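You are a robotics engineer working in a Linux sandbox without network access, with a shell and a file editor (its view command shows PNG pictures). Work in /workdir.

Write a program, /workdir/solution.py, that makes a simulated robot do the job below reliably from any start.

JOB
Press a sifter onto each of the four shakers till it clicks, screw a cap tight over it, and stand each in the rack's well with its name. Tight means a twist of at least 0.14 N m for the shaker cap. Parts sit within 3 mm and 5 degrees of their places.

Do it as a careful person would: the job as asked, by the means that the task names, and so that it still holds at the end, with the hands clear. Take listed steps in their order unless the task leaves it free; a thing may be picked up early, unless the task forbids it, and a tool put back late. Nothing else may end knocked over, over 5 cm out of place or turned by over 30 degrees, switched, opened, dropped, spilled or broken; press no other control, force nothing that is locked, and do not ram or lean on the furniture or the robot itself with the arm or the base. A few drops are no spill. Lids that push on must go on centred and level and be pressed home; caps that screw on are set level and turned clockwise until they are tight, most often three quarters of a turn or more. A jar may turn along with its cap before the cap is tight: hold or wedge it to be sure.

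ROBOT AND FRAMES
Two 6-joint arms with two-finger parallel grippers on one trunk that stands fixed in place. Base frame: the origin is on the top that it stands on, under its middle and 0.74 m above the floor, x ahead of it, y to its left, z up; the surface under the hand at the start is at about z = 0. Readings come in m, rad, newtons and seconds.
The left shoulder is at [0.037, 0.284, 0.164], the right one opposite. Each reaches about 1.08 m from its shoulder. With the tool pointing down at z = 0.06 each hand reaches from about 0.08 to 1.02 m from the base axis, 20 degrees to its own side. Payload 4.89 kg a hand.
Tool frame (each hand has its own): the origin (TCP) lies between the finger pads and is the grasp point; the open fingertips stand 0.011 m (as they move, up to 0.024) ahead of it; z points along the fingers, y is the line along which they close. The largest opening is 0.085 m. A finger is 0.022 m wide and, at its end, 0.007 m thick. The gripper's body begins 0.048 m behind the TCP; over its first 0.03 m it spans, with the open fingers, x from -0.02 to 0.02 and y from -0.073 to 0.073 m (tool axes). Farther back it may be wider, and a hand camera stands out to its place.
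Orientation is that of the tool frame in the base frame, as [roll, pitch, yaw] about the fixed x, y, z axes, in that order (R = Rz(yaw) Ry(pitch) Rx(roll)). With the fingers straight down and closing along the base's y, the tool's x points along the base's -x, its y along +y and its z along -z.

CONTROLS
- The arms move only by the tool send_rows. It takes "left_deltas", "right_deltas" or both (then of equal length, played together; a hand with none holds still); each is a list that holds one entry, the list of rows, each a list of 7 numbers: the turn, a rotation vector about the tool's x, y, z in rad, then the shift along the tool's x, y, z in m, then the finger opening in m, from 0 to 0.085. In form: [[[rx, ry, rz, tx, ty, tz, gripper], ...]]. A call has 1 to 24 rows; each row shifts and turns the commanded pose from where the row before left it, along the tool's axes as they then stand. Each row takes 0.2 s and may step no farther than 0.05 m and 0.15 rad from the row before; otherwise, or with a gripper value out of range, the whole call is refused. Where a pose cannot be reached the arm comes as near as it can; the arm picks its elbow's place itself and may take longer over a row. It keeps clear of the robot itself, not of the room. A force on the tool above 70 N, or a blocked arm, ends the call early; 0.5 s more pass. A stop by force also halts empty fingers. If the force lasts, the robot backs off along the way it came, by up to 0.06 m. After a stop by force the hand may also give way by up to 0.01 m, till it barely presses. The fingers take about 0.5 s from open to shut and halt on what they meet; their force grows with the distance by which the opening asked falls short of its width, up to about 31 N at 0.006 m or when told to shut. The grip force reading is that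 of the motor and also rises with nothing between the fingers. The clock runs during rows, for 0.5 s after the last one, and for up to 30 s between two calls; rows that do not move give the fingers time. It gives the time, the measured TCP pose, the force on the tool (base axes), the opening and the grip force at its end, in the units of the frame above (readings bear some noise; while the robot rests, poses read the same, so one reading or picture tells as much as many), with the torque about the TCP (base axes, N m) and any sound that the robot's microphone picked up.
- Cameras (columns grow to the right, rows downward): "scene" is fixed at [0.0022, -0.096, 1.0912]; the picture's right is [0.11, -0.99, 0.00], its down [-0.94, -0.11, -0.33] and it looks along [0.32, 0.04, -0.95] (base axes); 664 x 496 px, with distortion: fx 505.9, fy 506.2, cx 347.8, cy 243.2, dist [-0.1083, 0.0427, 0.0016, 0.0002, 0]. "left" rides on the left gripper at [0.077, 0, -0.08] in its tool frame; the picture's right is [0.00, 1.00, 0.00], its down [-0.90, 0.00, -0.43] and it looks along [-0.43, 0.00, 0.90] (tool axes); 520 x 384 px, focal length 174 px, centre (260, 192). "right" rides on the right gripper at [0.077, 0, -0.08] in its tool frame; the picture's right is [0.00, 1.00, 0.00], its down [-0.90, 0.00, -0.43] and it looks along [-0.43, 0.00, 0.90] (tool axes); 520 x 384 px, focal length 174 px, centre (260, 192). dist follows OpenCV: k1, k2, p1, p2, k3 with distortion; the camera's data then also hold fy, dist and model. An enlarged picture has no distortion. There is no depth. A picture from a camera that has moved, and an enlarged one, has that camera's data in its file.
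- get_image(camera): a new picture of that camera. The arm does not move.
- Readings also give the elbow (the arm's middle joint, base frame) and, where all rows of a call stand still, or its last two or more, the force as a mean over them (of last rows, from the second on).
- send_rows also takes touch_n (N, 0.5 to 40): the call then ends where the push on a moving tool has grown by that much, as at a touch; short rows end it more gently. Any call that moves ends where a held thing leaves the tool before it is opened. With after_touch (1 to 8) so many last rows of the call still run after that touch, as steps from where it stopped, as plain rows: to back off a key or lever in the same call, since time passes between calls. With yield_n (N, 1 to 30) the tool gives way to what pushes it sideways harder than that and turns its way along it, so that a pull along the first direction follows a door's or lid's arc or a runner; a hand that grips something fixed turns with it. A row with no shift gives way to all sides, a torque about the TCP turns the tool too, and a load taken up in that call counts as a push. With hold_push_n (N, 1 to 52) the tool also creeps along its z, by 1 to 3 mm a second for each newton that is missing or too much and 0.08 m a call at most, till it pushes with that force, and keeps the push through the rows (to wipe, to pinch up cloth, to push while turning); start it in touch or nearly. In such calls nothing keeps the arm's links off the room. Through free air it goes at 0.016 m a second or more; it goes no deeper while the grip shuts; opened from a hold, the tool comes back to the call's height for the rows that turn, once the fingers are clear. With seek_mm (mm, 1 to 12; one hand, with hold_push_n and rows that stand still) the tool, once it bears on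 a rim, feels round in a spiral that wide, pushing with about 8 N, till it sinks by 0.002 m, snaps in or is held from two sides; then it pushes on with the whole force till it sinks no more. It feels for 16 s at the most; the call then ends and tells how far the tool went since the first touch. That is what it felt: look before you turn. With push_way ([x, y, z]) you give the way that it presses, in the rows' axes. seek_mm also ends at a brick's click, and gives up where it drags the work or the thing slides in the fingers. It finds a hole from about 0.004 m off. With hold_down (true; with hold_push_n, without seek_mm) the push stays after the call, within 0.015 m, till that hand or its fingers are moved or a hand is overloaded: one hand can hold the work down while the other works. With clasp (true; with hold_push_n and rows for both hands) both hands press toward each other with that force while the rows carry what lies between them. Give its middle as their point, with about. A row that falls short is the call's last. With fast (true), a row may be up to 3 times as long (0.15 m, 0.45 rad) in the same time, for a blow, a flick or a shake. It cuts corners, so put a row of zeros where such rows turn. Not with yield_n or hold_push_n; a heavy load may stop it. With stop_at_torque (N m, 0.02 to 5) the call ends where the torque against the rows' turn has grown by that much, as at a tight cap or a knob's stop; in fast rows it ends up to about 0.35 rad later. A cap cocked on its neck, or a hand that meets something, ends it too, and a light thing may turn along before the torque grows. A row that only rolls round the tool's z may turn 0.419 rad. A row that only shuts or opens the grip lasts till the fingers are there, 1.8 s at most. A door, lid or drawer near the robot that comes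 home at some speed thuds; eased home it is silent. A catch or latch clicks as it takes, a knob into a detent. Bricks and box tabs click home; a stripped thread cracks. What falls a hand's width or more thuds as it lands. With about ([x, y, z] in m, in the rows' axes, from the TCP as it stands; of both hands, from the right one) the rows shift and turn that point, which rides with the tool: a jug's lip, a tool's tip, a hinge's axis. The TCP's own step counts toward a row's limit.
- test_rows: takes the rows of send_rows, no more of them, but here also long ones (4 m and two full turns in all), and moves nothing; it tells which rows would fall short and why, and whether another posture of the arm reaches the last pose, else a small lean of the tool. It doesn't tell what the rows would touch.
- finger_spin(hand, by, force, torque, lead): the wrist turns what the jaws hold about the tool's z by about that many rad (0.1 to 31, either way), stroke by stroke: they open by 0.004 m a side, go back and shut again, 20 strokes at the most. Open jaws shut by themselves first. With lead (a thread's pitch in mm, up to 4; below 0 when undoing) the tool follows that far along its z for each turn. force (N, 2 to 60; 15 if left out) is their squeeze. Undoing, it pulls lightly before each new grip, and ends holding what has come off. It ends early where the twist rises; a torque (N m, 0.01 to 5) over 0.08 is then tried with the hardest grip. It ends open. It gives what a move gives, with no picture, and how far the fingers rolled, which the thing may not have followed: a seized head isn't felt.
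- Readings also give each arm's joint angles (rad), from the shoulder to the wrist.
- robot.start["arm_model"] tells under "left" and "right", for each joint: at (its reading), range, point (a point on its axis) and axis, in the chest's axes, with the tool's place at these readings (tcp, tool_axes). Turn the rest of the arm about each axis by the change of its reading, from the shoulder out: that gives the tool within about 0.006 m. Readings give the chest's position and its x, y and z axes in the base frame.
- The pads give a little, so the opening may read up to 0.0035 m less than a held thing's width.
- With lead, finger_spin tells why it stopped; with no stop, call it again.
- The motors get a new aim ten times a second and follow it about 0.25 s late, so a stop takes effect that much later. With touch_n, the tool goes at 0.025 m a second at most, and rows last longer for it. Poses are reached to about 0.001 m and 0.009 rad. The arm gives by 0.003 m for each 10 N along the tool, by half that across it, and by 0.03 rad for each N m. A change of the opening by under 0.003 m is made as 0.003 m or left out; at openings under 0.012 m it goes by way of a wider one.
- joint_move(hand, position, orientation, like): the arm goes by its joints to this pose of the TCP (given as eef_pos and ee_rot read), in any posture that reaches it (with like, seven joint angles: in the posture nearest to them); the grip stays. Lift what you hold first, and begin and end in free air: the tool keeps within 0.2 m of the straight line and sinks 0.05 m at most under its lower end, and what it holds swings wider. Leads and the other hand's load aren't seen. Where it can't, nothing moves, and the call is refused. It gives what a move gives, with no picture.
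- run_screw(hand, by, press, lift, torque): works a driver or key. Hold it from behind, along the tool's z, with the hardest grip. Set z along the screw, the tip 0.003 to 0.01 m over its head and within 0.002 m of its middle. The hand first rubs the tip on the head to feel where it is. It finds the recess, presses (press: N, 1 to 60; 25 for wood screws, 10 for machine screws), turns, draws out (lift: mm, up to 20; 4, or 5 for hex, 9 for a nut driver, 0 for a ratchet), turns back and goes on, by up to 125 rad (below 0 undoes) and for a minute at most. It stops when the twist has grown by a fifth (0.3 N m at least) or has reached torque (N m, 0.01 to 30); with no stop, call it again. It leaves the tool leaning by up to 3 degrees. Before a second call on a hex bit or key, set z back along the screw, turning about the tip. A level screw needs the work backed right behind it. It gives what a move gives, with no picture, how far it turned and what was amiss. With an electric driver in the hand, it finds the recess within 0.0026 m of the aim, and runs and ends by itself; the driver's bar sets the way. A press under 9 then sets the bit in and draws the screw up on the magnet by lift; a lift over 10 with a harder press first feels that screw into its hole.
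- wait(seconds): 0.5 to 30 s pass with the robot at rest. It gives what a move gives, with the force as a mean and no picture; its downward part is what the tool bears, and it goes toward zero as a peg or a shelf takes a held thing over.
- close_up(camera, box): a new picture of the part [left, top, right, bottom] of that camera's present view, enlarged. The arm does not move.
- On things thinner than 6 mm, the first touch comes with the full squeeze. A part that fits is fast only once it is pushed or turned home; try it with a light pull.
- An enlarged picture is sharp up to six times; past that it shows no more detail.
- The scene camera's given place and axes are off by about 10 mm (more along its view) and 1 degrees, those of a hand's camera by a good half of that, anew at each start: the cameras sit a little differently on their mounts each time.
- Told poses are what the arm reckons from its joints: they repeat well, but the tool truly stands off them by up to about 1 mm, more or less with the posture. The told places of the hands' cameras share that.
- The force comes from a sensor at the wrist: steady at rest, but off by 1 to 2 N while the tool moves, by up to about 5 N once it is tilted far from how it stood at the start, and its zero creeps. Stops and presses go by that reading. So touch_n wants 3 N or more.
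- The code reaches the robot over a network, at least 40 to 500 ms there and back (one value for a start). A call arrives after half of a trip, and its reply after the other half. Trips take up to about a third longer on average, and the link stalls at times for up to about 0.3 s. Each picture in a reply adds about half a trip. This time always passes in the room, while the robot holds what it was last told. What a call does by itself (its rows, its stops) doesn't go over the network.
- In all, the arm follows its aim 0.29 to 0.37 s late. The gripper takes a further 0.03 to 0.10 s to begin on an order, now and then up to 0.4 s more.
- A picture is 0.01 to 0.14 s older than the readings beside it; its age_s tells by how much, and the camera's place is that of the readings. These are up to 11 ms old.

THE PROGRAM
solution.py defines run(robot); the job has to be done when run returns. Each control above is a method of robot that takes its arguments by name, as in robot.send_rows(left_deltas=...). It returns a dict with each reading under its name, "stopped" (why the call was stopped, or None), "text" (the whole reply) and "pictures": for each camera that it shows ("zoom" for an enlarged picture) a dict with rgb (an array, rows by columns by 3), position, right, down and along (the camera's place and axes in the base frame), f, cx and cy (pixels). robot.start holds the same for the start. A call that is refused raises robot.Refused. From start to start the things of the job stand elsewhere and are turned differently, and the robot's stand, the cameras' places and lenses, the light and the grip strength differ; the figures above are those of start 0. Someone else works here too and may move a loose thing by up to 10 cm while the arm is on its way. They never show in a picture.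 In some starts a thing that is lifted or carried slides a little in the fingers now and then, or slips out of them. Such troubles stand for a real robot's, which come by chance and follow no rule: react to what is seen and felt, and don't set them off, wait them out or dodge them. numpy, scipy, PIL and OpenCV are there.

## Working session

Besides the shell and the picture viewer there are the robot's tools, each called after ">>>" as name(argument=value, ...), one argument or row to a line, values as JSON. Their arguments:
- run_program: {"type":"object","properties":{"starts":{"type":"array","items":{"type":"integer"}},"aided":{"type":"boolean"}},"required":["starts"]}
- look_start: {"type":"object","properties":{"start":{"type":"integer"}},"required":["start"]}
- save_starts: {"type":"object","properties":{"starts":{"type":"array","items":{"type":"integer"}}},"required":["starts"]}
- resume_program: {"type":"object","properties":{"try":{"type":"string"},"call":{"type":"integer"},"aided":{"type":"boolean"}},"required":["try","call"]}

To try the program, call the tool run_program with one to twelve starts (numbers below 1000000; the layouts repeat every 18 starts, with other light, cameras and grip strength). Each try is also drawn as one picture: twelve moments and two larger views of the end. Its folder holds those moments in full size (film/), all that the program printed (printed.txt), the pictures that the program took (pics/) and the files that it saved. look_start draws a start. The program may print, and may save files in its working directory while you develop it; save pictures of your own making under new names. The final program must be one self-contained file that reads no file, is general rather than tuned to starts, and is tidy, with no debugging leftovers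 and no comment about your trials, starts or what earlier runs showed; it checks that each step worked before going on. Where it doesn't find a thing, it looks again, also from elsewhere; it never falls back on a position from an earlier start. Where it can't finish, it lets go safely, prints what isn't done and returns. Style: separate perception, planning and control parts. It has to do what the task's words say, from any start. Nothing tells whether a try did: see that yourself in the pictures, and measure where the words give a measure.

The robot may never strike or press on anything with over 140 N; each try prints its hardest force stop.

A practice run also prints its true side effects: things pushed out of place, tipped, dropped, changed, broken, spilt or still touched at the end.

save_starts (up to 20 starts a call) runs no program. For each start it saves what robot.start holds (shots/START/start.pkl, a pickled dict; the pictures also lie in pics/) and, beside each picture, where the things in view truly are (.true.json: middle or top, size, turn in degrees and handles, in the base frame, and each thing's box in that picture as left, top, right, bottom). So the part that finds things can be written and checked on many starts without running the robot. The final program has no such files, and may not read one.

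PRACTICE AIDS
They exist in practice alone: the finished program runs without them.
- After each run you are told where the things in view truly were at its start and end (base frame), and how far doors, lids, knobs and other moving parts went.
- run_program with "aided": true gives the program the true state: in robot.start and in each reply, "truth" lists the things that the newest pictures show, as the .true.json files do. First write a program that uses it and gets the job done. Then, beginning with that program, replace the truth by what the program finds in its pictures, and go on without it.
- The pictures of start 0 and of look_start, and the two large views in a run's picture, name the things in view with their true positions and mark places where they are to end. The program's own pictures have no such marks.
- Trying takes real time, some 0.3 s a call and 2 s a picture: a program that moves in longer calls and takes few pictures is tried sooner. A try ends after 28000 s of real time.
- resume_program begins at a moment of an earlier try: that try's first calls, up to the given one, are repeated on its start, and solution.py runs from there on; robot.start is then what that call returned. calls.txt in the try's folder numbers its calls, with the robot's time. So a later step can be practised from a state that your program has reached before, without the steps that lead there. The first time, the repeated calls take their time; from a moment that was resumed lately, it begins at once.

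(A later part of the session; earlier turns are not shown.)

```bash
cd /workdir/dev; cat p0_head.py p1_model.py
```

```text
"""Assemble the shaker set: sifter on, cap screwed tight, shaker into its well.

Parts of the program:
  model       sizes of the things, arm kinematics and body shapes
  perception  finding and measuring things with the hand cameras
  planning    collision checks, grasps, free spots and paths
  control     moves, grips and touches of the two arms
  job         the steps of the job, each with its check
"""
import itertools
import math
from dataclasses import dataclass, field

import cv2
import numpy as np
from scipy import ndimage
from scipy.optimize import least_squares
from scipy.sparse.csgraph import dijkstra
from scipy.spatial.transform import Rotation


# ============================================================================
# Model
# ============================================================================

SIDES = ("left", "right")
UP = np.array([0.0, 0.0, 1.0])
FULL_OPEN = 0.085
BOARD = 0.010
RADIUS = {"shaker": 0.022, "sifter": 0.019, "cap": 0.0225}
HEIGHT = {"shaker": 0.080, "sifter": 0.010, "cap": 0.023}
RISE = {"sifter": 0.002, "cap": 0.0035}


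def unit(v):
    v = np.asarray(v, float)
    return v / np.linalg.norm(v, axis=-1, keepdims=True)


def turn(vector):
    return Rotation.from_rotvec(vector).as_matrix()


def turn_vector(matrix):
    return Rotation.from_matrix(matrix).as_rotvec()


def heading(angle):
    return np.array([math.cos(angle), math.sin(angle), 0.0])


def angle_between(a, b):
    return math.acos(np.clip(unit(a) @ unit(b), -1, 1))


def across(axis):
    """Two unit vectors at right angles to the axis; the first is level."""
    first = np.cross(UP, axis)
    first = unit(first) if np.linalg.norm(first) > 1e-6 else np.array([0.0, 1.0, 0.0])
    return first, np.cross(axis, first)


def frame(rotation=np.eye(3), position=(0, 0, 0)):
    pose = np.eye(4)
    pose[:3, :3], pose[:3, 3] = rotation, position
    return pose


def tool_axes(along, closing):
    return np.column_stack([np.cross(closing, along), closing, along])


def pointing_down(yaw):
    return turn(UP * yaw) @ np.diag([-1.0, 1.0, -1.0])


def shifted(pose, shift):
    return frame(pose[:3, :3], pose[:3, 3] + shift)


def apply(pose, points):
    return np.asarray(points) @ pose[:3, :3].T + pose[:3, 3]


def between(start, end, step=0.01, step_turn=0.05):
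    """Poses along the straight way from start to end, the start left out."""
    spin = turn_vector(start[:3, :3].T @ end[:3, :3])
    shift = end[:3, 3] - start[:3, 3]
    count = max(1, math.ceil(np.linalg.norm(shift) / step), math.ceil(np.linalg.norm(spin) / step_turn))
    share = np.arange(1, count + 1)[:, None] / count
    poses = np.tile(np.eye(4), (count, 1, 1))
    poses[:, :3, :3] = start[:3, :3] @ turn(share * spin)
    poses[:, :3, 3] = start[:3, 3] + share * shift
    return poses


def fingertip(gap):
    """How far the fingertips stand ahead of the TCP at an opening."""
    return float(np.interp(gap, [0, 0.02, 0.04, 0.06, 0.075, 0.085],
                           [0.0245, 0.0242, 0.0223, 0.0186, 0.0145, 0.011]))


@dataclass(eq=False)
class Part:
    """A shaker, sifter or cap: a cylinder whose axis points from foot to top."""

    kind: str
    centre: np.ndarray
    axis: np.ndarray
    name: str = ""
    fitted: list = field(default_factory=list)

    @property
    def radius(self):
        return RADIUS["cap" if "cap" in self.fitted else self.kind]

    @property
    def height(self):
        return HEIGHT[self.kind]

    @property
    def foot(self):
        return self.centre - self.axis * self.height / 2

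    @property
    def top(self):
        return self.foot + self.axis * (self.height + sum(RISE[kind] for kind in self.fitted))

    @property
    def tilt(self):
        return angle_between(self.axis, UP)

    @property
    def label(self):
        return f"{self.name} {self.kind}".strip()

    def moved(self, pose):
        return Part(self.kind, apply(pose, self.centre), pose[:3, :3] @ self.axis, self.name, self.fitted)

    def spheres(self):
        """Spheres that roughly fill the part: rings at its two ends and a core."""
        ball = min(0.007, self.height / 2)
        first, second = across(self.axis)
        ring = np.array([math.cos(a) * first + math.sin(a) * second for a in np.arange(8) * math.pi / 4])
        levels = np.linspace(self.foot + ball * self.axis, self.top - ball * self.axis,
                             4 if self.kind == "shaker" else 2)
        centres = (levels[:, None] + (self.radius - ball) * ring).reshape(-1, 3)
        return np.column_stack([centres, np.full(len(centres), ball)])


@dataclass(eq=False)
class Box:
    pose: np.ndarray
    half: np.ndarray

    def distance(self, points):
        over = np.abs((points - self.pose[:3, 3]) @ self.pose[:3, :3]) - self.half
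        return np.linalg.norm(np.maximum(over, 0), axis=-1) + np.minimum(over.max(-1), 0)


@dataclass
class World:
    """What is known of the table. Walls stand at its far and left edges."""

    parts: list = field(default_factory=list)
    boards: list = field(default_factory=list)
    leaflet: list = field(default_factory=list)
    rack: Box = None
    far: float = 0.67
    left: float = 0.55
    right: float = -0.5


def hand_spheres(gap):
    """Spheres (x, y, z, radius) that cover the hand, in the tool frame."""
    tip, half = fingertip(gap), gap / 2
    knuckle = (0.052 + 0.14 * gap, -0.062 - 0.22 * gap)
    spheres = [(0, 0, -0.072, 0.026), (0, 0, -0.115, 0.040), (0, 0, -0.15, 0.040),
               (0.081, 0, -0.098, 0.021), (0.053, 0, -0.113, 0.012), (-0.040, 0, -0.100, 0.026)]
    for side in (-1, 1):
        spheres.append((0, side * 0.022, -0.082, 0.025))
        for x in (-0.0075, 0, 0.0075):
            spheres.append((x, side * (half + 0.0035), tip - 0.0035, 0.0036))
        for x in (-0.005, 0.005):
            spheres += [(x, side * (half + 0.007), tip - back, 0.007) for back in (0.013, 0.025, 0.037)]
        wrist = np.array([half + 0.021, tip - 0.051])
        for share, x in itertools.product((0, 0.5, 1), (-0.006, 0.006)):
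            y, z = wrist + share * (np.array(knuckle) - wrist)
            spheres.append((x, side * y, z, 0.013))
    return np.array(spheres)


class Kinematics:
    """One six-joint arm with its elbow up. The left arm mirrors the right one."""

    LINK_RADII = np.array([0.076, 0.062, 0.060, 0.052, 0.058, 0.040, 0.041, 0.041, 0.041])

    def __init__(self, side, model, chest):
        real = [0, 1, 3, 4, 5, 6]
        points = np.array(model["point"])[real] + chest
        lift_axis = np.array(model["axis"][1])
        self.mirror = np.array([1.0, -1.0 if side == "left" else 1.0, 1.0])
        self.base = points[0]
        self.limits = np.array(model["range"])[real]
        sideways = np.abs((points - self.base) @ lift_axis)
        self.shoulder_offset, self.elbow_offset, self.wrist_offset = sideways[[1, 2, 4]]
        flat = points - np.outer((points - self.base) @ lift_axis, lift_axis)
        self.upper, self.fore = np.linalg.norm(np.diff(flat[1:4], axis=0), axis=1)
        self.wrist = abs((points[5] - points[4]) @ model["axis"][5])
        self.hand = abs((model["tcp"] + chest - points[4]) @ model["axis"][6])

    @staticmethod
    def _plane(swing):
        zero = np.zeros_like(swing)
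        return (np.stack([np.cos(swing), np.sin(swing), zero], -1),
                np.stack([-np.sin(swing), np.cos(swing), zero], -1))

    @staticmethod
    def _wrist_axes(ahead, aside, pitch, bend):
        pitch, bend = pitch[:, None], bend[:, None]
        outward = np.cos(pitch) * ahead - np.sin(pitch) * UP
        under = -np.sin(pitch) * ahead - np.cos(pitch) * UP
        return (-outward, np.sin(bend) * aside - np.cos(bend) * under,
                np.sin(bend) * under + np.cos(bend) * aside)

    def forward(self, joints):
        """Tool poses and the end points of the link capsules for rows of joint angles."""
        q = np.atleast_2d(joints)
        ahead, aside = self._plane(q[:, 0])
        x, y, z = self._wrist_axes(ahead, aside, q[:, 1] + q[:, 2] - q[:, 3], q[:, 4])
        lift, bent, roll = q[:, 1:2], q[:, 1:2] + q[:, 2:3], q[:, 5:6]
        upper = np.sin(lift) * ahead + np.cos(lift) * UP
        elbow = self.upper * upper
        wrist = elbow + self.fore * (np.sin(bent) * ahead + np.cos(bent) * UP)
        shoulder, inner = self.shoulder_offset * aside, self.elbow_offset * aside
        bend = wrist + self.wrist_offset * aside
        centre = bend - self.wrist * x
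        floor = np.zeros_like(ahead) - self.base[2] * UP
        links = [(floor, floor + 0.02 * UP), (floor + 0.06 * UP, 0.02 * UP + 0 * floor),
                 (0.04 * aside, shoulder + 0.02 * aside), (shoulder, shoulder + elbow),
                 (elbow + inner + 0.02 * aside, elbow + shoulder + 0.01 * aside),
                 (elbow + inner, wrist + inner), (wrist - 0.015 * aside, bend),
                 (bend + 0.02 * x, centre), (centre - 0.02 * z, centre + 0.07 * z)]
        poses = np.tile(np.eye(4), (len(q), 1, 1))
        axes = np.stack([np.cos(roll) * x + np.sin(roll) * y, np.cos(roll) * y - np.sin(roll) * x, z], -1)
        poses[:, :3, :3] = axes * np.outer(self.mirror, self.mirror)
        poses[:, :3, 3] = (centre + self.hand * z) * self.mirror + self.base
        return poses, np.array(links).transpose(2, 0, 1, 3) * self.mirror + self.base

    def inverse(self, poses):
        """Joint angles for tool poses; NaN where out of reach or near a singular posture."""
        poses = np.reshape(poses, (-1, 4, 4))
        axes = poses[:, :3, :3] * np.outer(self.mirror, self.mirror)
        tool_x, tool_z = axes[:, :, 0], axes[:, :, 2]
        centre = (poses[:, :3, 3] - self.base) * self.mirror - self.hand * tool_z
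        radius = np.hypot(centre[:, 0], centre[:, 1])
        with np.errstate(invalid="ignore", divide="ignore"):
            swing = np.arctan2(centre[:, 1], centre[:, 0]) - np.arcsin(self.wrist_offset / radius)
            ahead, aside = self._plane(swing)
            bend = np.arccos(np.sum(tool_z * aside, 1))
            pitch = np.arctan2(-np.sum(tool_z * ahead, 1), -tool_z[:, 2])
            x, y, _ = self._wrist_axes(ahead, aside, pitch, bend)
            roll = np.arctan2(np.sum(tool_x * y, 1), np.sum(tool_x * x, 1))
            out = np.sum(centre * ahead, 1) - self.wrist * np.cos(pitch)
            rise = centre[:, 2] + self.wrist * np.sin(pitch)
            elbow = np.arccos((out ** 2 + rise ** 2 - self.upper ** 2 - self.fore ** 2)
                              / (2 * self.upper * self.fore))
            lift = np.arctan2(out, rise) - np.arctan2(self.fore * np.sin(elbow),
                                                     self.upper + self.fore * np.cos(elbow))
            q = np.stack([swing, lift, elbow, lift + elbow - pitch, bend, roll], 1)
            good = (np.all((q > self.limits[:, 0] + 0.04) & (q < self.limits[:, 1] - 0.04), 1)
                    & (elbow > 0.35) & (np.sin(bend) > 0.3) & (radius > self.wrist_offset + 0.04))
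        q[~good] = np.nan
        return q
```

```bash
cd /workdir/dev; cat p3_plan.py p4_control.py
```

```text
# ============================================================================
# Planning
# ============================================================================

SKYLINE = 0.105
SELF_MARGIN = 0.036
HANDS_MARGIN = 0.02
POLE = np.array([[[0, 0, 0.0], [0, 0, 0.035]], [[-0.09, 0, 0.092], [0.062, 0, 0.092]],
                 [[0, 0, 0.1], [-0.19, 0, 1.05]]])
POLE_RADII = np.array([0.052, 0.028, 0.02])
LINK_SAMPLES = [(link, share) for link, count in ((2, 3), (3, 7), (4, 3), (5, 9), (6, 3), (7, 3), (8, 3))
                for share in np.linspace(0, 1, count)]


def segment_distance(points, ends):
    """Distances from points (n, p, 3) to segments (n or 1, s, 2, 3), as (n, p, s)."""
    start, span = ends[:, None, :, 0], ends[:, None, :, 1] - ends[:, None, :, 0]
    offset = points[:, :, None] - start
    share = np.clip(np.sum(offset * span, -1) / np.sum(span * span, -1), 0, 1)
    return np.linalg.norm(offset - share[..., None] * span, axis=-1)


def part_distance(points, part):
    offset = points - (part.foot + part.top) / 2
    along = offset @ part.axis
    radial = np.linalg.norm(offset - along[..., None] * part.axis, axis=-1) - part.radius
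    axial = np.abs(along) - np.linalg.norm(part.top - part.foot) / 2
    return np.hypot(np.maximum(radial, 0), np.maximum(axial, 0)) + np.minimum(np.maximum(radial, axial), 0)


def carried(poses, spheres):
    return np.einsum("nij,pj->npi", poses[:, :3, :3], spheres[:, :3]) + poses[:, None, :3, 3]


@dataclass
class Stance:
    """An arm as the planner sees it; held is a part in the tool frame."""

    side: str
    joints: np.ndarray
    gap: float
    held: Part = None


class Planner:
    def __init__(self, kinematics, world):
        self.kinematics, self.world = kinematics, world

    def room(self, arm, joints, other=None, ignore=(), floor=0.0):
        """Room to spare, beyond the margins, for each row of joint angles of one arm."""
        joints = np.atleast_2d(joints)
        result = np.full(len(joints), -1.0)
        valid = np.flatnonzero(~np.isnan(joints[:, 0]))
        for chunk in np.array_split(valid, 1 + len(valid) // 400):
            if len(chunk):
                result[chunk] = self._room(arm, joints[chunk], other, ignore, floor)
        return result

    def _room(self, arm, joints, other, ignore, floor):
        world, radii = self.world, Kinematics.LINK_RADII
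        poses, links = self.kinematics[arm.side].forward(joints)
        hand = hand_spheres(arm.gap)
        load = arm.held.spheres() if arm.held else np.empty((0, 4))
        link, share = (np.array(column) for column in zip(*LINK_SAMPLES))
        limb = links[:, link, 0] + share[:, None] * (links[:, link, 1] - links[:, link, 0])
        points = np.concatenate([carried(poses, hand), limb, carried(poses, load)], 1)
        size = np.concatenate([hand[:, 3], radii[link], load[:, 3]])
        is_hand = np.arange(len(size)) < len(hand)
        is_load = np.arange(len(size)) >= len(size) - len(load)
        is_limb = ~is_hand & ~is_load
        fine = size < 0.01
        moving = np.concatenate([np.ones(len(hand), bool), link >= 5, np.ones(len(load), bool)])
        margin = np.where(fine, 0.003, np.where(is_limb, 0.018, 0.007))
        ground = np.where(fine, 0.0, margin) - 0.003 * is_load

        rooms = [points[:, moving, 2] - floor - (size + ground)[moving],
                 world.far - points[..., 0] - size - margin, world.left - points[..., 1] - size - margin]
        rooms += [board.distance(points) - size - ground for board in world.boards]
        for box in world.leaflet:
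            rooms.append(box.distance(points) - size - margin - 0.005)
        if world.rack and world.rack not in ignore:
            rooms.append(world.rack.distance(points) - size - margin)
        if floor < SKYLINE:
            rooms += [part_distance(points, part) - size - margin for part in world.parts if part not in ignore]

        guard = size + np.where(is_load, 0.012, SELF_MARGIN)
        rooms.append((segment_distance(points, POLE[None]) - POLE_RADII).min(-1) - guard)
        own = segment_distance(points, links[:, :6]) - radii[:6]
        wrist = np.concatenate([np.zeros(len(hand), bool), link >= 6, np.zeros(len(load), bool)])
        rooms.append((own[:, :, :4].min(-1) - guard)[:, wrist | ~is_limb])
        rooms.append((own[:, :, 4:].min(-1) - size - 0.02)[:, ~is_limb])
        if other:
            pose, its_links = self.kinematics[other.side].forward(other.joints)
            rooms.append((segment_distance(points, its_links) - radii).min(-1) - guard)
            its_hand = hand_spheres(other.gap)
            apart = np.linalg.norm(points[:, :, None] - carried(pose, its_hand)[:, None], axis=-1) - its_hand[:, 3]
            rooms.append((apart.min(-1) - size - np.where(is_limb, SELF_MARGIN, HANDS_MARGIN))[:, ~is_load])
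        return np.min([room.min(1) for room in rooms], axis=0)

    def solve(self, side, poses):
        return self.kinematics[side].inverse(poses)

    def line_room(self, arm, start, end, **checks):
        """Least room along a straight move of the tool."""
        joints = self.solve(arm.side, np.concatenate([start[None], between(start, end)]))
        if np.isnan(joints).any() or np.abs(np.diff(joints, axis=0)).max() > 0.4:
            return -1.0
        return self.room(arm, joints, **checks).min()

    def entry(self, arm, pose, other=None):
        """The pose above the skyline from which the tool goes straight to this one."""
        for way in (-pose[:3, 2], unit(UP - pose[:3, 2]), UP):
            if way[2] < 0.3:
                continue
            poses = np.array([shifted(pose, way * back) for back in np.arange(0.02, 0.26, 0.01)])
            free = self.room(arm, self.solve(arm.side, poses), other, floor=SKYLINE) > 0.008
            if free.any():
                yield poses[free.argmax()]

    def route(self, arm, goal, other, floor=SKYLINE):
        """Tool poses along a free way from the arm's joints to the goal's, or None."""
        kinematics = self.kinematics[arm.side]
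        ends = np.array([arm.joints, goal])
        least = min(0.0, self.room(arm, ends, other, floor=floor).min() - 0.002)
        nodes = ends
        for attempt in range(2):
            if attempt:
                vias = self._vias(arm.side, ends)
                nodes = np.vstack([ends, vias[self.room(arm, vias, other, floor=floor) > 0.01]])
            lengths = np.linalg.norm((nodes[:, None] - nodes) * [1, 1, 0.7, 0.3, 0.3, 0.1], axis=-1) + 0.05
            checked = {}
            while len(checked) < 150:
                cost, previous = dijkstra(lengths, indices=1, return_predecessors=True)
                if not np.isfinite(cost[0]):
                    break
                chain = [0]
                while chain[-1] != 1:
                    chain.append(previous[chain[-1]])
                edges = list(zip(chain, chain[1:]))
                for a, b in edges:
                    if (a, b) not in checked:
                        count = 2 + int(np.abs((nodes[a] - nodes[b]) * [40, 40, 30, 15, 15, 10]).max())
                        checked[a, b] = np.linspace(nodes[a], nodes[b], count)
                        if self.room(arm, checked[a, b], other, floor=floor).min() < least:
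                            lengths[a, b] = lengths[b, a] = 0
                            break
                else:
                    return kinematics.forward(np.vstack([checked[edge] for edge in edges]))[0]
        return None

    def _vias(self, side, ends):
        """Postures to pass through: the wrist set as on the direct way, at other reaches and heights."""
        kinematics, vias = self.kinematics[side], []
        for share, swing in ((0, 0), (0.5, 0), (1, 0), (0, 0.4), (1, 0.4), (0, -0.4), (1, -0.4)):
            joints = ends[0] + share * (ends[1] - ends[0]) + [swing, 0, 0, 0, 0, 0]
            pose = kinematics.forward(joints)[0][0]
            outward = heading(joints[0]) * kinematics.mirror
            reach = (pose[:3, 3] - kinematics.base) @ outward
            for out, height in itertools.product((reach, 0.25, 0.33, 0.42), (pose[2, 3], 0.2, 0.28, 0.36, 0.44)):
                vias.append(shifted(pose, outward * (out - reach) + UP * (height - pose[2, 3])))
        return np.unique(self.solve(side, np.array(vias)).round(3), axis=0)


# ============================================================================
# Control
# ============================================================================


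class Trouble(Exception):
    """A step did not work out; the job looks again and retries."""


class Arm:
    """One arm: its last readings and its moves."""

    def __init__(self, link, side):
        self.link, self.side = link, side
        self.opening = FULL_OPEN
        self.held = None

    def reading(self, name):
        return np.array(self.link.last[f"{self.side}_{name}"], float)

    @property
    def pose(self):
        return frame(Rotation.from_euler("xyz", self.reading("ee_rot")).as_matrix(), self.reading("eef_pos"))

    @property
    def joints(self):
        return np.delete(self.reading("joint angles"), 2)

    @property
    def gap(self):
        return float(self.reading("finger_gap"))

    @property
    def stance(self):
        return Stance(self.side, self.joints, self.gap, self.held)

    def rows_through(self, poses, step):
        """Rows from the present pose through the given ones, each as long as the limits allow."""
        rows, last = [], self.pose
        for index, pose in enumerate(poses):
            if index + 1 < len(poses):
                leap = np.linalg.inv(last) @ poses[index + 1]
                ease = min(1.0, 0.5 + 0.25 * len(rows))
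                if (np.linalg.norm(leap[:3, 3]) < step * ease
                        and np.linalg.norm(turn_vector(leap[:3, :3])) < 0.145 * ease):
                    continue
            for stop in between(last, pose, min(0.049, 1.1 * step), 0.148):
                change = np.linalg.inv(last) @ stop
                rows.append([*turn_vector(change[:3, :3]), *change[:3, 3], self.opening])
                last = stop
        return rows

    def send(self, rows, **options):
        for first in range(0, len(rows), 24):
            batch = [[float(value) for value in row] for row in rows[first:first + 24]]
            reply = self.link.call("send_rows", **{f"{self.side}_deltas": [batch]}, **options)
            if reply["stopped"]:
                break
        return reply

    def rest(self, count, **options):
        return self.send([[0, 0, 0, 0, 0, 0, self.opening]] * count, **options)

    def miss(self, target):
        pose = self.pose
        return np.linalg.norm(pose[:3, 3] - target[:3, 3]), np.linalg.norm(turn_vector(pose[:3, :3].T @ target[:3, :3]))

    def follow(self, poses, step=0.045):
        reply = self.send(self.rows_through(poses, step))
        distance, angle = self.miss(poses[-1])
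        if reply["stopped"] or distance > 0.012 or angle > 0.05:
            raise Trouble(f"the {self.side} arm did not arrive ({reply['stopped'] or 'fell short'})")

    def line(self, target, step=0.03):
        self.follow(between(self.pose, target, 0.005, 0.03), step)

    def settle(self, target, tolerance=0.0004):
        """Go straight to a pose and take out what error remains."""
        for _ in range(4):
            distance, angle = self.miss(target)
            if distance < tolerance and angle < 0.008:
                break
            self.line(target)

    def touch(self, target, force=4.0):
        """Go slowly toward a pose; True if something was met on the way."""
        return bool(self.send(self.rows_through(between(self.pose, target, 0.002), 0.005), touch_n=force)["stopped"])

    def grip(self, opening):
        if opening != self.opening:
            self.opening = opening
            self.rest(1)


class Link:
    """The line to the robot: keeps the last readings and what was heard."""

    def __init__(self, robot):
        self.robot, self.last, self.sounds = robot, robot.start, []

    def call(self, control, **arguments):
        reply = getattr(self.robot, control)(**arguments)
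        if "left_eef_pos" in reply:
            self.last = reply
        self.sounds += [line for line in reply["text"].splitlines() if line.startswith("heard")]
        return reply
```

```bash
cd /workdir/dev; cat collect.py exp_common.py data.py
```

```text
"""Assemble the shaker set: sifter on, cap screwed tight, shaker into its well.

Parts of the program:
  model       sizes of the things, arm kinematics and body shapes
  perception  finding and measuring things with the hand cameras
  planning    collision checks, grasps, free spots and paths
  control     moves, grips and touches of the two arms
  job         the steps of the job, each with its check
"""
import itertools
import math
from dataclasses import dataclass, field

import cv2
import numpy as np
from scipy import ndimage
from scipy.optimize import least_squares
from scipy.sparse.csgraph import dijkstra
from scipy.spatial.transform import Rotation


# ============================================================================
# Model
# ============================================================================

SIDES = ("left", "right")
UP = np.array([0.0, 0.0, 1.0])
FULL_OPEN = 0.085
BOARD = 0.010
RADIUS = {"shaker": 0.022, "sifter": 0.019, "cap": 0.0225}
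HEIGHT = {"shaker": 0.080, "sifter": 0.010, "cap": 0.023}
RISE = {"sifter": 0.002, "cap": 0.0035}


def unit(v):
    v = np.asarray(v, float)
    return v / np.linalg.norm(v, axis=-1, keepdims=True)


def turn(vector):
    return Rotation.from_rotvec(vector).as_matrix()


def turn_vector(matrix):
    return Rotation.from_matrix(matrix).as_rotvec()


def heading(angle):
    return np.array([math.cos(angle), math.sin(angle), 0.0])


def angle_between(a, b):
    return math.acos(np.clip(unit(a) @ unit(b), -1, 1))


def across(axis):
    """Two unit vectors at right angles to the axis; the first is level."""
    first = np.cross(UP, axis)
    first = unit(first) if np.linalg.norm(first) > 1e-6 else np.array([0.0, 1.0, 0.0])
    return first, np.cross(axis, first)


def frame(rotation=np.eye(3), position=(0, 0, 0)):
    pose = np.eye(4)
    pose[:3, :3], pose[:3, 3] = rotation, position
    return pose


def tool_axes(along, closing):
    return np.column_stack([np.cross(closing, along), closing, along])


def pointing_down(yaw):
    return turn(UP * yaw) @ np.diag([-1.0, 1.0, -1.0])


def shifted(pose, shift):
    return frame(pose[:3, :3], pose[:3, 3] + shift)


def apply(pose, points):
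    return np.asarray(points) @ pose[:3, :3].T + pose[:3, 3]


def between(start, end, step=0.01, step_turn=0.05):
    """Poses along the straight way from start to end, the start left out."""
    spin = turn_vector(start[:3, :3].T @ end[:3, :3])
    shift = end[:3, 3] - start[:3, 3]
    count = max(1, math.ceil(np.linalg.norm(shift) / step), math.ceil(np.linalg.norm(spin) / step_turn))
    share = np.arange(1, count + 1)[:, None] / count
    poses = np.tile(np.eye(4), (count, 1, 1))
    poses[:, :3, :3] = start[:3, :3] @ turn(share * spin)
    poses[:, :3, 3] = start[:3, 3] + share * shift
    return poses


def fingertip(gap):
    """How far the fingertips stand ahead of the TCP at an opening."""
    return float(np.interp(gap, [0, 0.02, 0.04, 0.06, 0.075, 0.085],
                           [0.0245, 0.0242, 0.0223, 0.0186, 0.0145, 0.011]))


@dataclass(eq=False)
class Part:
    """A shaker, sifter or cap: a cylinder whose axis points from foot to top."""

    kind: str
    centre: np.ndarray
    axis: np.ndarray
    name: str = ""
    fitted: list = field(default_factory=list)

    @property
    def radius(self):
        return RADIUS["cap" if "cap" in self.fitted else self.kind]

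    @property
    def height(self):
        return HEIGHT[self.kind]

    @property
    def foot(self):
        return self.centre - self.axis * self.height / 2

    @property
    def top(self):
        return self.foot + self.axis * (self.height + sum(RISE[kind] for kind in self.fitted))

    @property
    def tilt(self):
        return angle_between(self.axis, UP)

    @property
    def label(self):
        return f"{self.name} {self.kind}".strip()

    def moved(self, pose):
        return Part(self.kind, apply(pose, self.centre), pose[:3, :3] @ self.axis, self.name, self.fitted)

    def spheres(self):
        """Spheres that roughly fill the part: rings at its two ends and a core."""
        ball = min(0.007, self.height / 2)
        first, second = across(self.axis)
        ring = np.array([math.cos(a) * first + math.sin(a) * second for a in np.arange(8) * math.pi / 4])
        levels = np.linspace(self.foot + ball * self.axis, self.top - ball * self.axis,
                             4 if self.kind == "shaker" else 2)
        centres = (levels[:, None] + (self.radius - ball) * ring).reshape(-1, 3)
        return np.column_stack([centres, np.full(len(centres), ball)])


@dataclass(eq=False)
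class Box:
    pose: np.ndarray
    half: np.ndarray

    def distance(self, points):
        over = np.abs((points - self.pose[:3, 3]) @ self.pose[:3, :3]) - self.half
        return np.linalg.norm(np.maximum(over, 0), axis=-1) + np.minimum(over.max(-1), 0)


@dataclass
class World:
    """What is known of the table. Walls stand at its far and left edges."""

    parts: list = field(default_factory=list)
    boards: list = field(default_factory=list)
    leaflet: list = field(default_factory=list)
    rack: Box = None
    far: float = 0.67
    left: float = 0.55
    right: float = -0.5


def hand_spheres(gap):
    """Spheres (x, y, z, radius) that cover the hand, in the tool frame."""
    tip, half = fingertip(gap), gap / 2
    knuckle = (0.052 + 0.14 * gap, -0.062 - 0.22 * gap)
    spheres = [(0, 0, -0.072, 0.026), (0, 0, -0.115, 0.040), (0, 0, -0.15, 0.040),
               (0.081, 0, -0.098, 0.021), (0.053, 0, -0.113, 0.012), (-0.040, 0, -0.100, 0.026)]
    for side in (-1, 1):
        spheres.append((0, side * 0.022, -0.082, 0.025))
        for x in (-0.0075, 0, 0.0075):
            spheres.append((x, side * (half + 0.0035), tip - 0.0035, 0.0036))
        for x in (-0.005, 0.005):
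            spheres += [(x, side * (half + 0.007), tip - back, 0.007) for back in (0.013, 0.025, 0.037)]
        wrist = np.array([half + 0.021, tip - 0.051])
        for share, x in itertools.product((0, 0.5, 1), (-0.006, 0.006)):
            y, z = wrist + share * (np.array(knuckle) - wrist)
            spheres.append((x, side * y, z, 0.013))
    return np.array(spheres)


class Kinematics:
    """One six-joint arm with its elbow up. The left arm mirrors the right one."""

    LINK_RADII = np.array([0.076, 0.062, 0.060, 0.052, 0.058, 0.040, 0.041, 0.041, 0.041])

    def __init__(self, side, model, chest):
        real = [0, 1, 3, 4, 5, 6]
        points = np.array(model["point"])[real] + chest
        lift_axis = np.array(model["axis"][1])
        self.mirror = np.array([1.0, -1.0 if side == "left" else 1.0, 1.0])
        self.base = points[0]
        self.limits = np.array(model["range"])[real]
        sideways = np.abs((points - self.base) @ lift_axis)
        self.shoulder_offset, self.elbow_offset, self.wrist_offset = sideways[[1, 2, 4]]
        flat = points - np.outer((points - self.base) @ lift_axis, lift_axis)
        self.upper, self.fore = np.linalg.norm(np.diff(flat[1:4], axis=0), axis=1)
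        self.wrist = abs((points[5] - points[4]) @ model["axis"][5])
        self.hand = abs((model["tcp"] + chest - points[4]) @ model["axis"][6])

    @staticmethod
    def _plane(swing):
        zero = np.zeros_like(swing)
        return (np.stack([np.cos(swing), np.sin(swing), zero], -1),
                np.stack([-np.sin(swing), np.cos(swing), zero], -1))

    @staticmethod
    def _wrist_axes(ahead, aside, pitch, bend):
        pitch, bend = pitch[:, None], bend[:, None]
        outward = np.cos(pitch) * ahead - np.sin(pitch) * UP
        under = -np.sin(pitch) * ahead - np.cos(pitch) * UP
        return (-outward, np.sin(bend) * aside - np.cos(bend) * under,
                np.sin(bend) * under + np.cos(bend) * aside)

    def forward(self, joints):
        """Tool poses and the end points of the link capsules for rows of joint angles."""
        q = np.atleast_2d(joints)
        ahead, aside = self._plane(q[:, 0])
        x, y, z = self._wrist_axes(ahead, aside, q[:, 1] + q[:, 2] - q[:, 3], q[:, 4])
        lift, bent, roll = q[:, 1:2], q[:, 1:2] + q[:, 2:3], q[:, 5:6]
        upper = np.sin(lift) * ahead + np.cos(lift) * UP
        elbow = self.upper * upper
        wrist = elbow + self.fore * (np.sin(bent) * ahead + np.cos(bent) * UP)
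        shoulder, inner = self.shoulder_offset * aside, self.elbow_offset * aside
        bend = wrist + self.wrist_offset * aside
        centre = bend - self.wrist * x
        floor = np.zeros_like(ahead) - self.base[2] * UP
        links = [(floor, floor + 0.02 * UP), (floor + 0.06 * UP, 0.02 * UP + 0 * floor),
                 (0.04 * aside, shoulder + 0.02 * aside), (shoulder, shoulder + elbow),
                 (elbow + inner + 0.02 * aside, elbow + shoulder + 0.01 * aside),
                 (elbow + inner, wrist + inner), (wrist - 0.015 * aside, bend),
                 (bend + 0.02 * x, centre), (centre - 0.02 * z, centre + 0.07 * z)]
        poses = np.tile(np.eye(4), (len(q), 1, 1))
        axes = np.stack([np.cos(roll) * x + np.sin(roll) * y, np.cos(roll) * y - np.sin(roll) * x, z], -1)
        poses[:, :3, :3] = axes * np.outer(self.mirror, self.mirror)
        poses[:, :3, 3] = (centre + self.hand * z) * self.mirror + self.base
        return poses, np.array(links).transpose(2, 0, 1, 3) * self.mirror + self.base

    def inverse(self, poses):
        """Joint angles for tool poses; NaN where out of reach or near a singular posture."""
        poses = np.reshape(poses, (-1, 4, 4))
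        axes = poses[:, :3, :3] * np.outer(self.mirror, self.mirror)
        tool_x, tool_z = axes[:, :, 0], axes[:, :, 2]
        centre = (poses[:, :3, 3] - self.base) * self.mirror - self.hand * tool_z
        radius = np.hypot(centre[:, 0], centre[:, 1])
        with np.errstate(invalid="ignore", divide="ignore"):
            swing = np.arctan2(centre[:, 1], centre[:, 0]) - np.arcsin(self.wrist_offset / radius)
            ahead, aside = self._plane(swing)
            bend = np.arccos(np.sum(tool_z * aside, 1))
            pitch = np.arctan2(-np.sum(tool_z * ahead, 1), -tool_z[:, 2])
            x, y, _ = self._wrist_axes(ahead, aside, pitch, bend)
            roll = np.arctan2(np.sum(tool_x * y, 1), np.sum(tool_x * x, 1))
            out = np.sum(centre * ahead, 1) - self.wrist * np.cos(pitch)
            rise = centre[:, 2] + self.wrist * np.sin(pitch)
            elbow = np.arccos((out ** 2 + rise ** 2 - self.upper ** 2 - self.fore ** 2)
                              / (2 * self.upper * self.fore))
            lift = np.arctan2(out, rise) - np.arctan2(self.fore * np.sin(elbow),
                                                     self.upper + self.fore * np.cos(elbow))
            q = np.stack([swing, lift, elbow, lift + elbow - pitch, bend, roll], 1)
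            good = (np.all((q > self.limits[:, 0] + 0.04) & (q < self.limits[:, 1] - 0.04), 1)
                    & (elbow > 0.35) & (np.sin(bend) > 0.3) & (radius > self.wrist_offset + 0.04))
        q[~good] = np.nan
        return q


# ============================================================================
# Planning
# ============================================================================

SKYLINE = 0.105
SELF_MARGIN = 0.036
HANDS_MARGIN = 0.02
POLE = np.array([[[0, 0, 0.0], [0, 0, 0.035]], [[-0.09, 0, 0.092], [0.062, 0, 0.092]],
                 [[0, 0, 0.1], [-0.19, 0, 1.05]]])
POLE_RADII = np.array([0.052, 0.028, 0.02])
LINK_SAMPLES = [(link, share) for link, count in ((2, 3), (3, 7), (4, 3), (5, 9), (6, 3), (7, 3), (8, 3))
                for share in np.linspace(0, 1, count)]


def segment_distance(points, ends):
    """Distances from points (n, p, 3) to segments (n or 1, s, 2, 3), as (n, p, s)."""
    start, span = ends[:, None, :, 0], ends[:, None, :, 1] - ends[:, None, :, 0]
    offset = points[:, :, None] - start
    share = np.clip(np.sum(offset * span, -1) / np.sum(span * span, -1), 0, 1)
    return np.linalg.norm(offset - share[..., None] * span, axis=-1)


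def part_distance(points, part):
    offset = points - (part.foot + part.top) / 2
    along = offset @ part.axis
    radial = np.linalg.norm(offset - along[..., None] * part.axis, axis=-1) - part.radius
    axial = np.abs(along) - np.linalg.norm(part.top - part.foot) / 2
    return np.hypot(np.maximum(radial, 0), np.maximum(axial, 0)) + np.minimum(np.maximum(radial, axial), 0)


def carried(poses, spheres):
    return np.einsum("nij,pj->npi", poses[:, :3, :3], spheres[:, :3]) + poses[:, None, :3, 3]


@dataclass
class Stance:
    """An arm as the planner sees it; held is a part in the tool frame."""

    side: str
    joints: np.ndarray
    gap: float
    held: Part = None


class Planner:
    def __init__(self, kinematics, world):
        self.kinematics, self.world = kinematics, world

    def room(self, arm, joints, other=None, ignore=(), floor=0.0):
        """Room to spare, beyond the margins, for each row of joint angles of one arm."""
        joints = np.atleast_2d(joints)
        result = np.full(len(joints), -1.0)
        valid = np.flatnonzero(~np.isnan(joints[:, 0]))
        for chunk in np.array_split(valid, 1 + len(valid) // 400):
            if len(chunk):
                result[chunk] = self._room(arm, joints[chunk], other, ignore, floor)
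        return result

    def _room(self, arm, joints, other, ignore, floor):
        world, radii = self.world, Kinematics.LINK_RADII
        poses, links = self.kinematics[arm.side].forward(joints)
        hand = hand_spheres(arm.gap)
        load = arm.held.spheres() if arm.held else np.empty((0, 4))
        link, share = (np.array(column) for column in zip(*LINK_SAMPLES))
        limb = links[:, link, 0] + share[:, None] * (links[:, link, 1] - links[:, link, 0])
        points = np.concatenate([carried(poses, hand), limb, carried(poses, load)], 1)
        size = np.concatenate([hand[:, 3], radii[link], load[:, 3]])
        is_hand = np.arange(len(size)) < len(hand)
        is_load = np.arange(len(size)) >= len(size) - len(load)
        is_limb = ~is_hand & ~is_load
        fine = size < 0.01
        moving = np.concatenate([np.ones(len(hand), bool), link >= 5, np.ones(len(load), bool)])
        margin = np.where(fine, 0.003, np.where(is_limb, 0.018, 0.007))
        ground = np.where(fine, 0.0, margin) - 0.003 * is_load

        rooms = [points[:, moving, 2] - floor - (size + ground)[moving],
                 world.far - points[..., 0] - size - margin, world.left - points[..., 1] - size - margin]
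        rooms += [board.distance(points) - size - ground for board in world.boards]
        for box in world.leaflet:
            rooms.append(box.distance(points) - size - margin - 0.005)
        if world.rack and world.rack not in ignore:
            rooms.append(world.rack.distance(points) - size - margin)
        if floor < SKYLINE:
            rooms += [part_distance(points, part) - size - margin for part in world.parts if part not in ignore]

        guard = size + np.where(is_load, 0.012, SELF_MARGIN)
        rooms.append((segment_distance(points, POLE[None]) - POLE_RADII).min(-1) - guard)
< truncated lines 364-370 >
...ints, its_links) - radii).min(-1) - guard)
            its_hand = hand_spheres(other.gap)
            apart = np.linalg.norm(points[:, :, None] - carried(pose, its_hand)[:, None], axis=-1) - its_hand[:, 3]
            rooms.append((apart.min(-1) - size - np.where(is_limb, SELF_MARGIN, HANDS_MARGIN))[:, ~is_load])
        return np.min([room.min(1) for room in rooms], axis=0)

    def solve(self, side, poses):
        return self.kinematics[side].inverse(poses)

    def line_room(self, arm, start, end, **checks):
        """Least room along a straight move of the tool."""
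        joints = self.solve(arm.side, np.concatenate([start[None], between(start, end)]))
        if np.isnan(joints).any() or np.abs(np.diff(joints, axis=0)).max() > 0.4:
            return -1.0
        return self.room(arm, joints, **checks).min()

    def entry(self, arm, pose, other=None):
        """The pose above the skyline from which the tool goes straight to this one."""
        for way in (-pose[:3, 2], unit(UP - pose[:3, 2]), UP):
            if way[2] < 0.3:
                continue
            poses = np.array([shifted(pose, way * back) for back in np.arange(0.02, 0.26, 0.01)])
            free = self.room(arm, self.solve(arm.side, poses), other, floor=SKYLINE) > 0.008
            if free.any():
                yield poses[free.argmax()]

    def route(self, arm, goal, other, floor=SKYLINE):
        """Tool poses along a free way from the arm's joints to the goal's, or None."""
        kinematics = self.kinematics[arm.side]
        ends = np.array([arm.joints, goal])
        least = min(0.0, self.room(arm, ends, other, floor=floor).min() - 0.002)
        nodes = ends
        for attempt in range(2):
            if attempt:
                vias = self._vias(arm.side, ends)
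                nodes = np.vstack([ends, vias[self.room(arm, vias, other, floor=floor) > 0.01]])
            lengths = np.linalg.norm((nodes[:, None] - nodes) * [1, 1, 0.7, 0.3, 0.3, 0.1], axis=-1) + 0.05
            checked = {}
            while len(checked) < 150:
                cost, previous = dijkstra(lengths, indices=1, return_predecessors=True)
                if not np.isfinite(cost[0]):
                    break
                chain = [0]
                while chain[-1] != 1:
                    chain.append(previous[chain[-1]])
                edges = list(zip(chain, chain[1:]))
                for a, b in edges:
                    if (a, b) not in checked:
                        count = 2 + int(np.abs((nodes[a] - nodes[b]) * [40, 40, 30, 15, 15, 10]).max())
                        checked[a, b] = np.linspace(nodes[a], nodes[b], count)
                        if self.room(arm, checked[a, b], other, floor=floor).min() < least:
                            lengths[a, b] = lengths[b, a] = 0
                            break
                else:
                    return kinematics.forward(np.vstack([checked[edge] for edge in edges]))[0]
        return None

    def _vias(self, side, ends):
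        """Postures to pass through: the wrist set as on the direct way, at other reaches and heights."""
        kinematics, vias = self.kinematics[side], []
        for share, swing in ((0, 0), (0.5, 0), (1, 0), (0, 0.4), (1, 0.4), (0, -0.4), (1, -0.4)):
            joints = ends[0] + share * (ends[1] - ends[0]) + [swing, 0, 0, 0, 0, 0]
            pose = kinematics.forward(joints)[0][0]
            outward = heading(joints[0]) * kinematics.mirror
            reach = (pose[:3, 3] - kinematics.base) @ outward
            for out, height in itertools.product((reach, 0.25, 0.33, 0.42), (pose[2, 3], 0.2, 0.28, 0.36, 0.44)):
                vias.append(shifted(pose, outward * (out - reach) + UP * (height - pose[2, 3])))
        return np.unique(self.solve(side, np.array(vias)).round(3), axis=0)


# ============================================================================
# Control
# ============================================================================


class Trouble(Exception):
    """A step did not work out; the job looks again and retries."""


class Arm:
    """One arm: its last readings and its moves."""

    def __init__(self, link, side):
        self.link, self.side = link, side
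        self.opening = FULL_OPEN
        self.held = None

    def reading(self, name):
        return np.array(self.link.last[f"{self.side}_{name}"], float)

    @property
    def pose(self):
        return frame(Rotation.from_euler("xyz", self.reading("ee_rot")).as_matrix(), self.reading("eef_pos"))

    @property
    def joints(self):
        return np.delete(self.reading("joint angles"), 2)

    @property
    def gap(self):
        return float(self.reading("finger_gap"))

    @property
    def stance(self):
        return Stance(self.side, self.joints, self.gap, self.held)

    def rows_through(self, poses, step):
        """Rows from the present pose through the given ones, each as long as the limits allow."""
        rows, last = [], self.pose
        for index, pose in enumerate(poses):
            if index + 1 < len(poses):
                leap = np.linalg.inv(last) @ poses[index + 1]
                ease = min(1.0, 0.5 + 0.25 * len(rows))
                if (np.linalg.norm(leap[:3, 3]) < step * ease
                        and np.linalg.norm(turn_vector(leap[:3, :3])) < 0.145 * ease):
                    continue
            for stop in between(last, pose, min(0.049, 1.1 * step), 0.148):
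                change = np.linalg.inv(last) @ stop
                rows.append([*turn_vector(change[:3, :3]), *change[:3, 3], self.opening])
                last = stop
        return rows

    def send(self, rows, **options):
        for first in range(0, len(rows), 24):
            batch = [[float(value) for value in row] for row in rows[first:first + 24]]
            reply = self.link.call("send_rows", **{f"{self.side}_deltas": [batch]}, **options)
            if reply["stopped"]:
                break
        return reply

    def rest(self, count, **options):
        return self.send([[0, 0, 0, 0, 0, 0, self.opening]] * count, **options)

    def miss(self, target):
        pose = self.pose
        return np.linalg.norm(pose[:3, 3] - target[:3, 3]), np.linalg.norm(turn_vector(pose[:3, :3].T @ target[:3, :3]))

    def follow(self, poses, step=0.045):
        reply = self.send(self.rows_through(poses, step))
        distance, angle = self.miss(poses[-1])
        if reply["stopped"] or distance > 0.012 or angle > 0.05:
            raise Trouble(f"the {self.side} arm did not arrive ({reply['stopped'] or 'fell short'})")

    def line(self, target, step=0.03):
        self.follow(between(self.pose, target, 0.005, 0.03), step)

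    def settle(self, target, tolerance=0.0004):
        """Go straight to a pose and take out what error remains."""
        for _ in range(4):
            distance, angle = self.miss(target)
            if distance < tolerance and angle < 0.008:
                break
            self.line(target)

    def touch(self, target, force=4.0):
        """Go slowly toward a pose; True if something was met on the way."""
        return bool(self.send(self.rows_through(between(self.pose, target, 0.002), 0.005), touch_n=force)["stopped"])

    def grip(self, opening):
        if opening != self.opening:
            self.opening = opening
            self.rest(1)


class Link:
    """The line to the robot: keeps the last readings and what was heard."""

    def __init__(self, robot):
        self.robot, self.last, self.sounds = robot, robot.start, []

    def call(self, control, **arguments):
        reply = getattr(self.robot, control)(**arguments)
        if "left_eef_pos" in reply:
            self.last = reply
        self.sounds += [line for line in reply["text"].splitlines() if line.startswith("heard")]
        return reply

import pickle
def leaflet_box(foot,yaw,half_width=0.21):
    lean=0.47
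    R=turn(UP*yaw)@turn([0,lean,0])
    return Box(frame(R,np.asarray(foot)+R@[0.06,0,0.149]),np.array([0.06,half_width,0.149]))
def station(side,x,y,z,pitch):
    s=1 if side=='left' else -1
    return frame(turn([0,pitch,0])@pointing_down(0),(x,s*y,z))
def run(robot):
    link=Link(robot); st=robot.start
    K={s:Kinematics(s,st['arm_model'][s],np.array(st['chest position'])) for s in SIDES}
    W=World(); P=Planner(K,W); arms={s:Arm(link,s) for s in SIDES}
    W.leaflet=[leaflet_box((0.45,0,0),0,0.38),leaflet_box((0.53,0,0),0,0.38)]
    log=[]; things={}
    def note(o,side,tag):
        for t in o['truth']: things[(t['name'],tuple(t['centre']))]=t
        p=dict(next(iter(o['pictures'].values()))); p['rgb']=cv2.imencode('.png',p['rgb'])[1]
        log.append(dict(side=side,tag=tag,pic=p,pose=arms[side].pose,joints={s:arms[s].joints for s in SIDES}))
    def oth(a): return arms['left' if a.side=='right' else 'right']
    def go(a,T):
        path=P.route(a.stance,P.solve(a.side,T)[0],oth(a).stance)
        if path is None: print('no route',a.side,T[:3,3]); return False
        a.follow(np.concatenate([path])); return True
    def zoom(a,X,half,tag):
        T=a.pose; c=T[:3,:3].T@(X-T[:3,3])-[0.077,0,-0.08]
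        d=np.array([c[1],c@[-0.9026,0,-0.4305],c@[-0.4305,0,0.9026]]); u=173.7*d[:2]/d[2]+[260,192]
        h=max(32,173.7*half/d[2]); w=h*520/384
        x0=np.clip(u[0]-w,0,520-2*w); y0=np.clip(u[1]-h,0,384-2*h)
        note(robot.close_up(camera=a.side,box=[int(x0),int(y0),int(x0+2*w),int(y0+2*h)]),a.side,tag)
    for a in arms.values():
        T=a.pose; T[2,3]=max(T[2,3],0.35); a.line(T,0.045)
    for s in ('right','left'): go(arms[s],station(s,0.45,0.38,0.35,0))
    for s in SIDES:
        a=arms[s]
        for i,sp in enumerate([(0.45,0.38,0.35,0),(0.32,0.40,0.30,0.3),(0.27,0.14,0.30,0.3),(0.40,0.12,0.35,0)]):
            if not go(a,station(s,*sp)): continue
            note(robot.get_image(camera=s),s,('survey',i))
            for b in ([0,20,290,234],[230,20,520,234]): note(robot.close_up(camera=s,box=b),s,('tile',i))
        go(a,station(s,0.45,0.38,0.35,0))
    for (n,c),t in things.items():
        if n=='leaflet':
            yaw=math.radians(t['yaw']+90); W.leaflet=[leaflet_box(np.array([c[0],c[1],0])-0.0965*heading(yaw),yaw)]; W.far=c[0]+0.12; W.left=c[1]+0.64
    for s in SIDES:
        a=arms[s]; sg=1 if s=='left' else -1
        for (n,c),t in sorted(things.items(),key=lambda e:e[0][1][1]):
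            if n in('leaflet','green board') or (c[1]*sg<0 and n!='shaker rack') or (c[1]==0 and sg<0): continue
            X=np.array(c); top=X[2]+(0.04 if 'shaker' in n[-6:] and t['tilt']<45 else 0)
            for xt in (0.077,0.0):
                cands=[]
                for tilt in (0,0.3,0.6,0.85):
                    for az in ([0] if tilt==0 else np.arange(12)*math.pi/6):
                        for yaw in np.arange(12)*math.pi/6:
                            for dist in (0.07,0.13,0.17):
                                R=turn(heading(az)*tilt)@pointing_down(yaw)
                                cands.append(frame(R,np.array([X[0],X[1],top])-R@[xt,0,dist]))
                cands=np.array(cands); q=P.solve(s,cands); r=P.room(a.stance,q,oth(a).stance,floor=SKYLINE)
                cam=cands[:,:3,3]+cands[:,:3,:3]@np.array([0.077,0,-0.08]); v=cam-X; ang=np.arccos(unit(v)[:,2])
                cost=np.where(r>0.004,(ang if xt else np.arccos(-cands[:,2,2].clip(-1,1)))+3*np.linalg.norm(v,axis=1)+0.03*np.abs(np.nan_to_num(q)-a.joints).sum(1),np.inf)
                if not np.isfinite(cost.min()): print('no look',n,c); continue
                try:
                    if go(a,cands[cost.argmin()]): zoom(a,np.array([X[0],X[1],(X[2]+top)/2]),0.11 if n=='shaker rack' else 0.055 if n[-6:]=='shaker' else 0.04,('part',n,c))
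                except Trouble as e: print(e,n,c,link.last['text'][-300:])
        go(a,station(s,0.45,0.38,0.35,0))
    pickle.dump((log,list(things.values())),open('data.pkl','wb'))
    print(len(things),'things')
MODEL={'left': {'at': [0.21276, 0.04957, 0.0, 1.63712, 1.68546, 1.57167, 0.2138], 'range': [[-2.96706, 2.96706], [-1.65806, 1.95477], [0.0, 0.0], [0.03491, 2.86234], [-1.15192, 4.76475], [-2.96706, 2.96706], [-3.05433, 3.05433]], 'point': [[0.06, 0.42, 0.0], [0.0308, 0.2851, 0.0], [0.0308, 0.2851, 0.0], [0.0791, 0.4087, 0.4245], [0.4597, 0.3265, 0.3792], [0.4329, 0.2023, 0.3792], [0.5305, 0.1813, 0.2791]], 'axis': [[0.0, 0.0, -1.0], [0.2112, 0.9774, 0.0], [0.0, 0.0, 0.0], [0.2112, 0.9774, 0.0], [-0.2112, -0.9774, 0.0], [0.9774, -0.2112, -0.0011], [0.0009, -0.0011, 1.0]], 'slides': [False, False, False, False, False, False, False], 'tcp': [0.5304, 0.1815, 0.137], 'tool_axes': [[-1.0, -0.001, 0.0009], [-0.001, 1.0, 0.0011], [-0.0009, 0.0011, -1.0]]}, 'right': {'at': [-0.2529, 0.16511, 0.0, 1.55561, 1.72072, 1.57097, -0.25307], 'range': [[-2.96706, 2.96706], [-1.65806, 1.95477], [0.0, 0.0], [0.03491, 2.86234], [-1.15192, 4.76475], [-2.96706, 2.96706], [-3.05433, 3.05433]], 'point': [[0.06, -0.42, 0.0], [0.0945, -0.2864, 0.0], [0.0945, -0.2864, 0.0], [0.1294, -0.4307, 0.4193], [0.5047, -0.5277, 0.3607], [0.5364, -0.4047, 0.3607], [0.6332, -0.4297, 0.2606]], 'axis': [[0.0, 0.0, 1.0], [0.2501, 0.9682, 0.0], [0.0, 0.0, 0.0], [0.2501, 0.9682, 0.0], [-0.2501, -0.9682, 0.0], [-0.9682, 0.2501, 0.0002], [-0.0002, -0.0002, -1.0]], 'slides': [False, False, False, False, False, False, False], 'tcp': [0.6332, -0.4298, 0.1186], 'tool_axes': [[-1.0, -0.0002, 0.0002], [-0.0002, 1.0, -0.0002], [-0.0002, -0.0002, -1.0]]}}
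def show(a,o,tag=''):
    P=a.pose
    extra=[l for l in o['text'].split('\n') if not any(l.startswith(k) for k in ('left_','chest','right_','right joints','left joints','time_s'))]
    print(f"{tag} t{o['time_s']} p{P[:3,3].round(4)} q6 {a.joints[5]:.2f} F{o.get(a.side+'_mean force',o[a.side+'_ft_force'])} Tz {o[a.side+'_wrist_torque'][2]} gap {a.gap} gf {o[a.side+'_gripper_force']}", ' | '.join(extra)[:330])
def truth(robot,near,cam='scene'):
    o=robot.get_image(camera=cam)
    print('      T',[(t['name'],t['centre'],t['yaw'],t['tilt']) for t in o['truth'] if np.hypot(t['centre'][0]-near[0],t['centre'][1]-near[1])<0.04])
def setup(robot):
    link=Link(robot); st=robot.start
    K={s:Kinematics(s,MODEL[s],np.array(st['chest position'])) for s in SIDES}
    W=World(far=0.73,left=0.66)
    return link,Arm(link,'left'),Arm(link,'right'),Planner(K,W)
def D(x,y,z,yaw=0): return frame(pointing_down(yaw),(x,y,z))
import pickle,glob,cv2,numpy as np
def load(d):
    log,things=pickle.load(open(d+'/data.pkl','rb'))
    for e in log: e['pic']['rgb']=cv2.imdecode(e['pic']['rgb'],1)
    return log,things
def sheet(ims,cols,w,out='view/a.png'):
    ims=[cv2.resize(a,(w,int(w*a.shape[0]/a.shape[1])),interpolation=cv2.INTER_AREA) for a in ims]
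    h=max(a.shape[0] for a in ims); rows=(len(ims)+cols-1)//cols
    m=np.zeros((rows*h,cols*w,3),np.uint8)
    for i,a in enumerate(ims): m[i//cols*h:i//cols*h+a.shape[0],i%cols*w:i%cols*w+w]=a
    cv2.imwrite(out,m[:,:,::-1])
```

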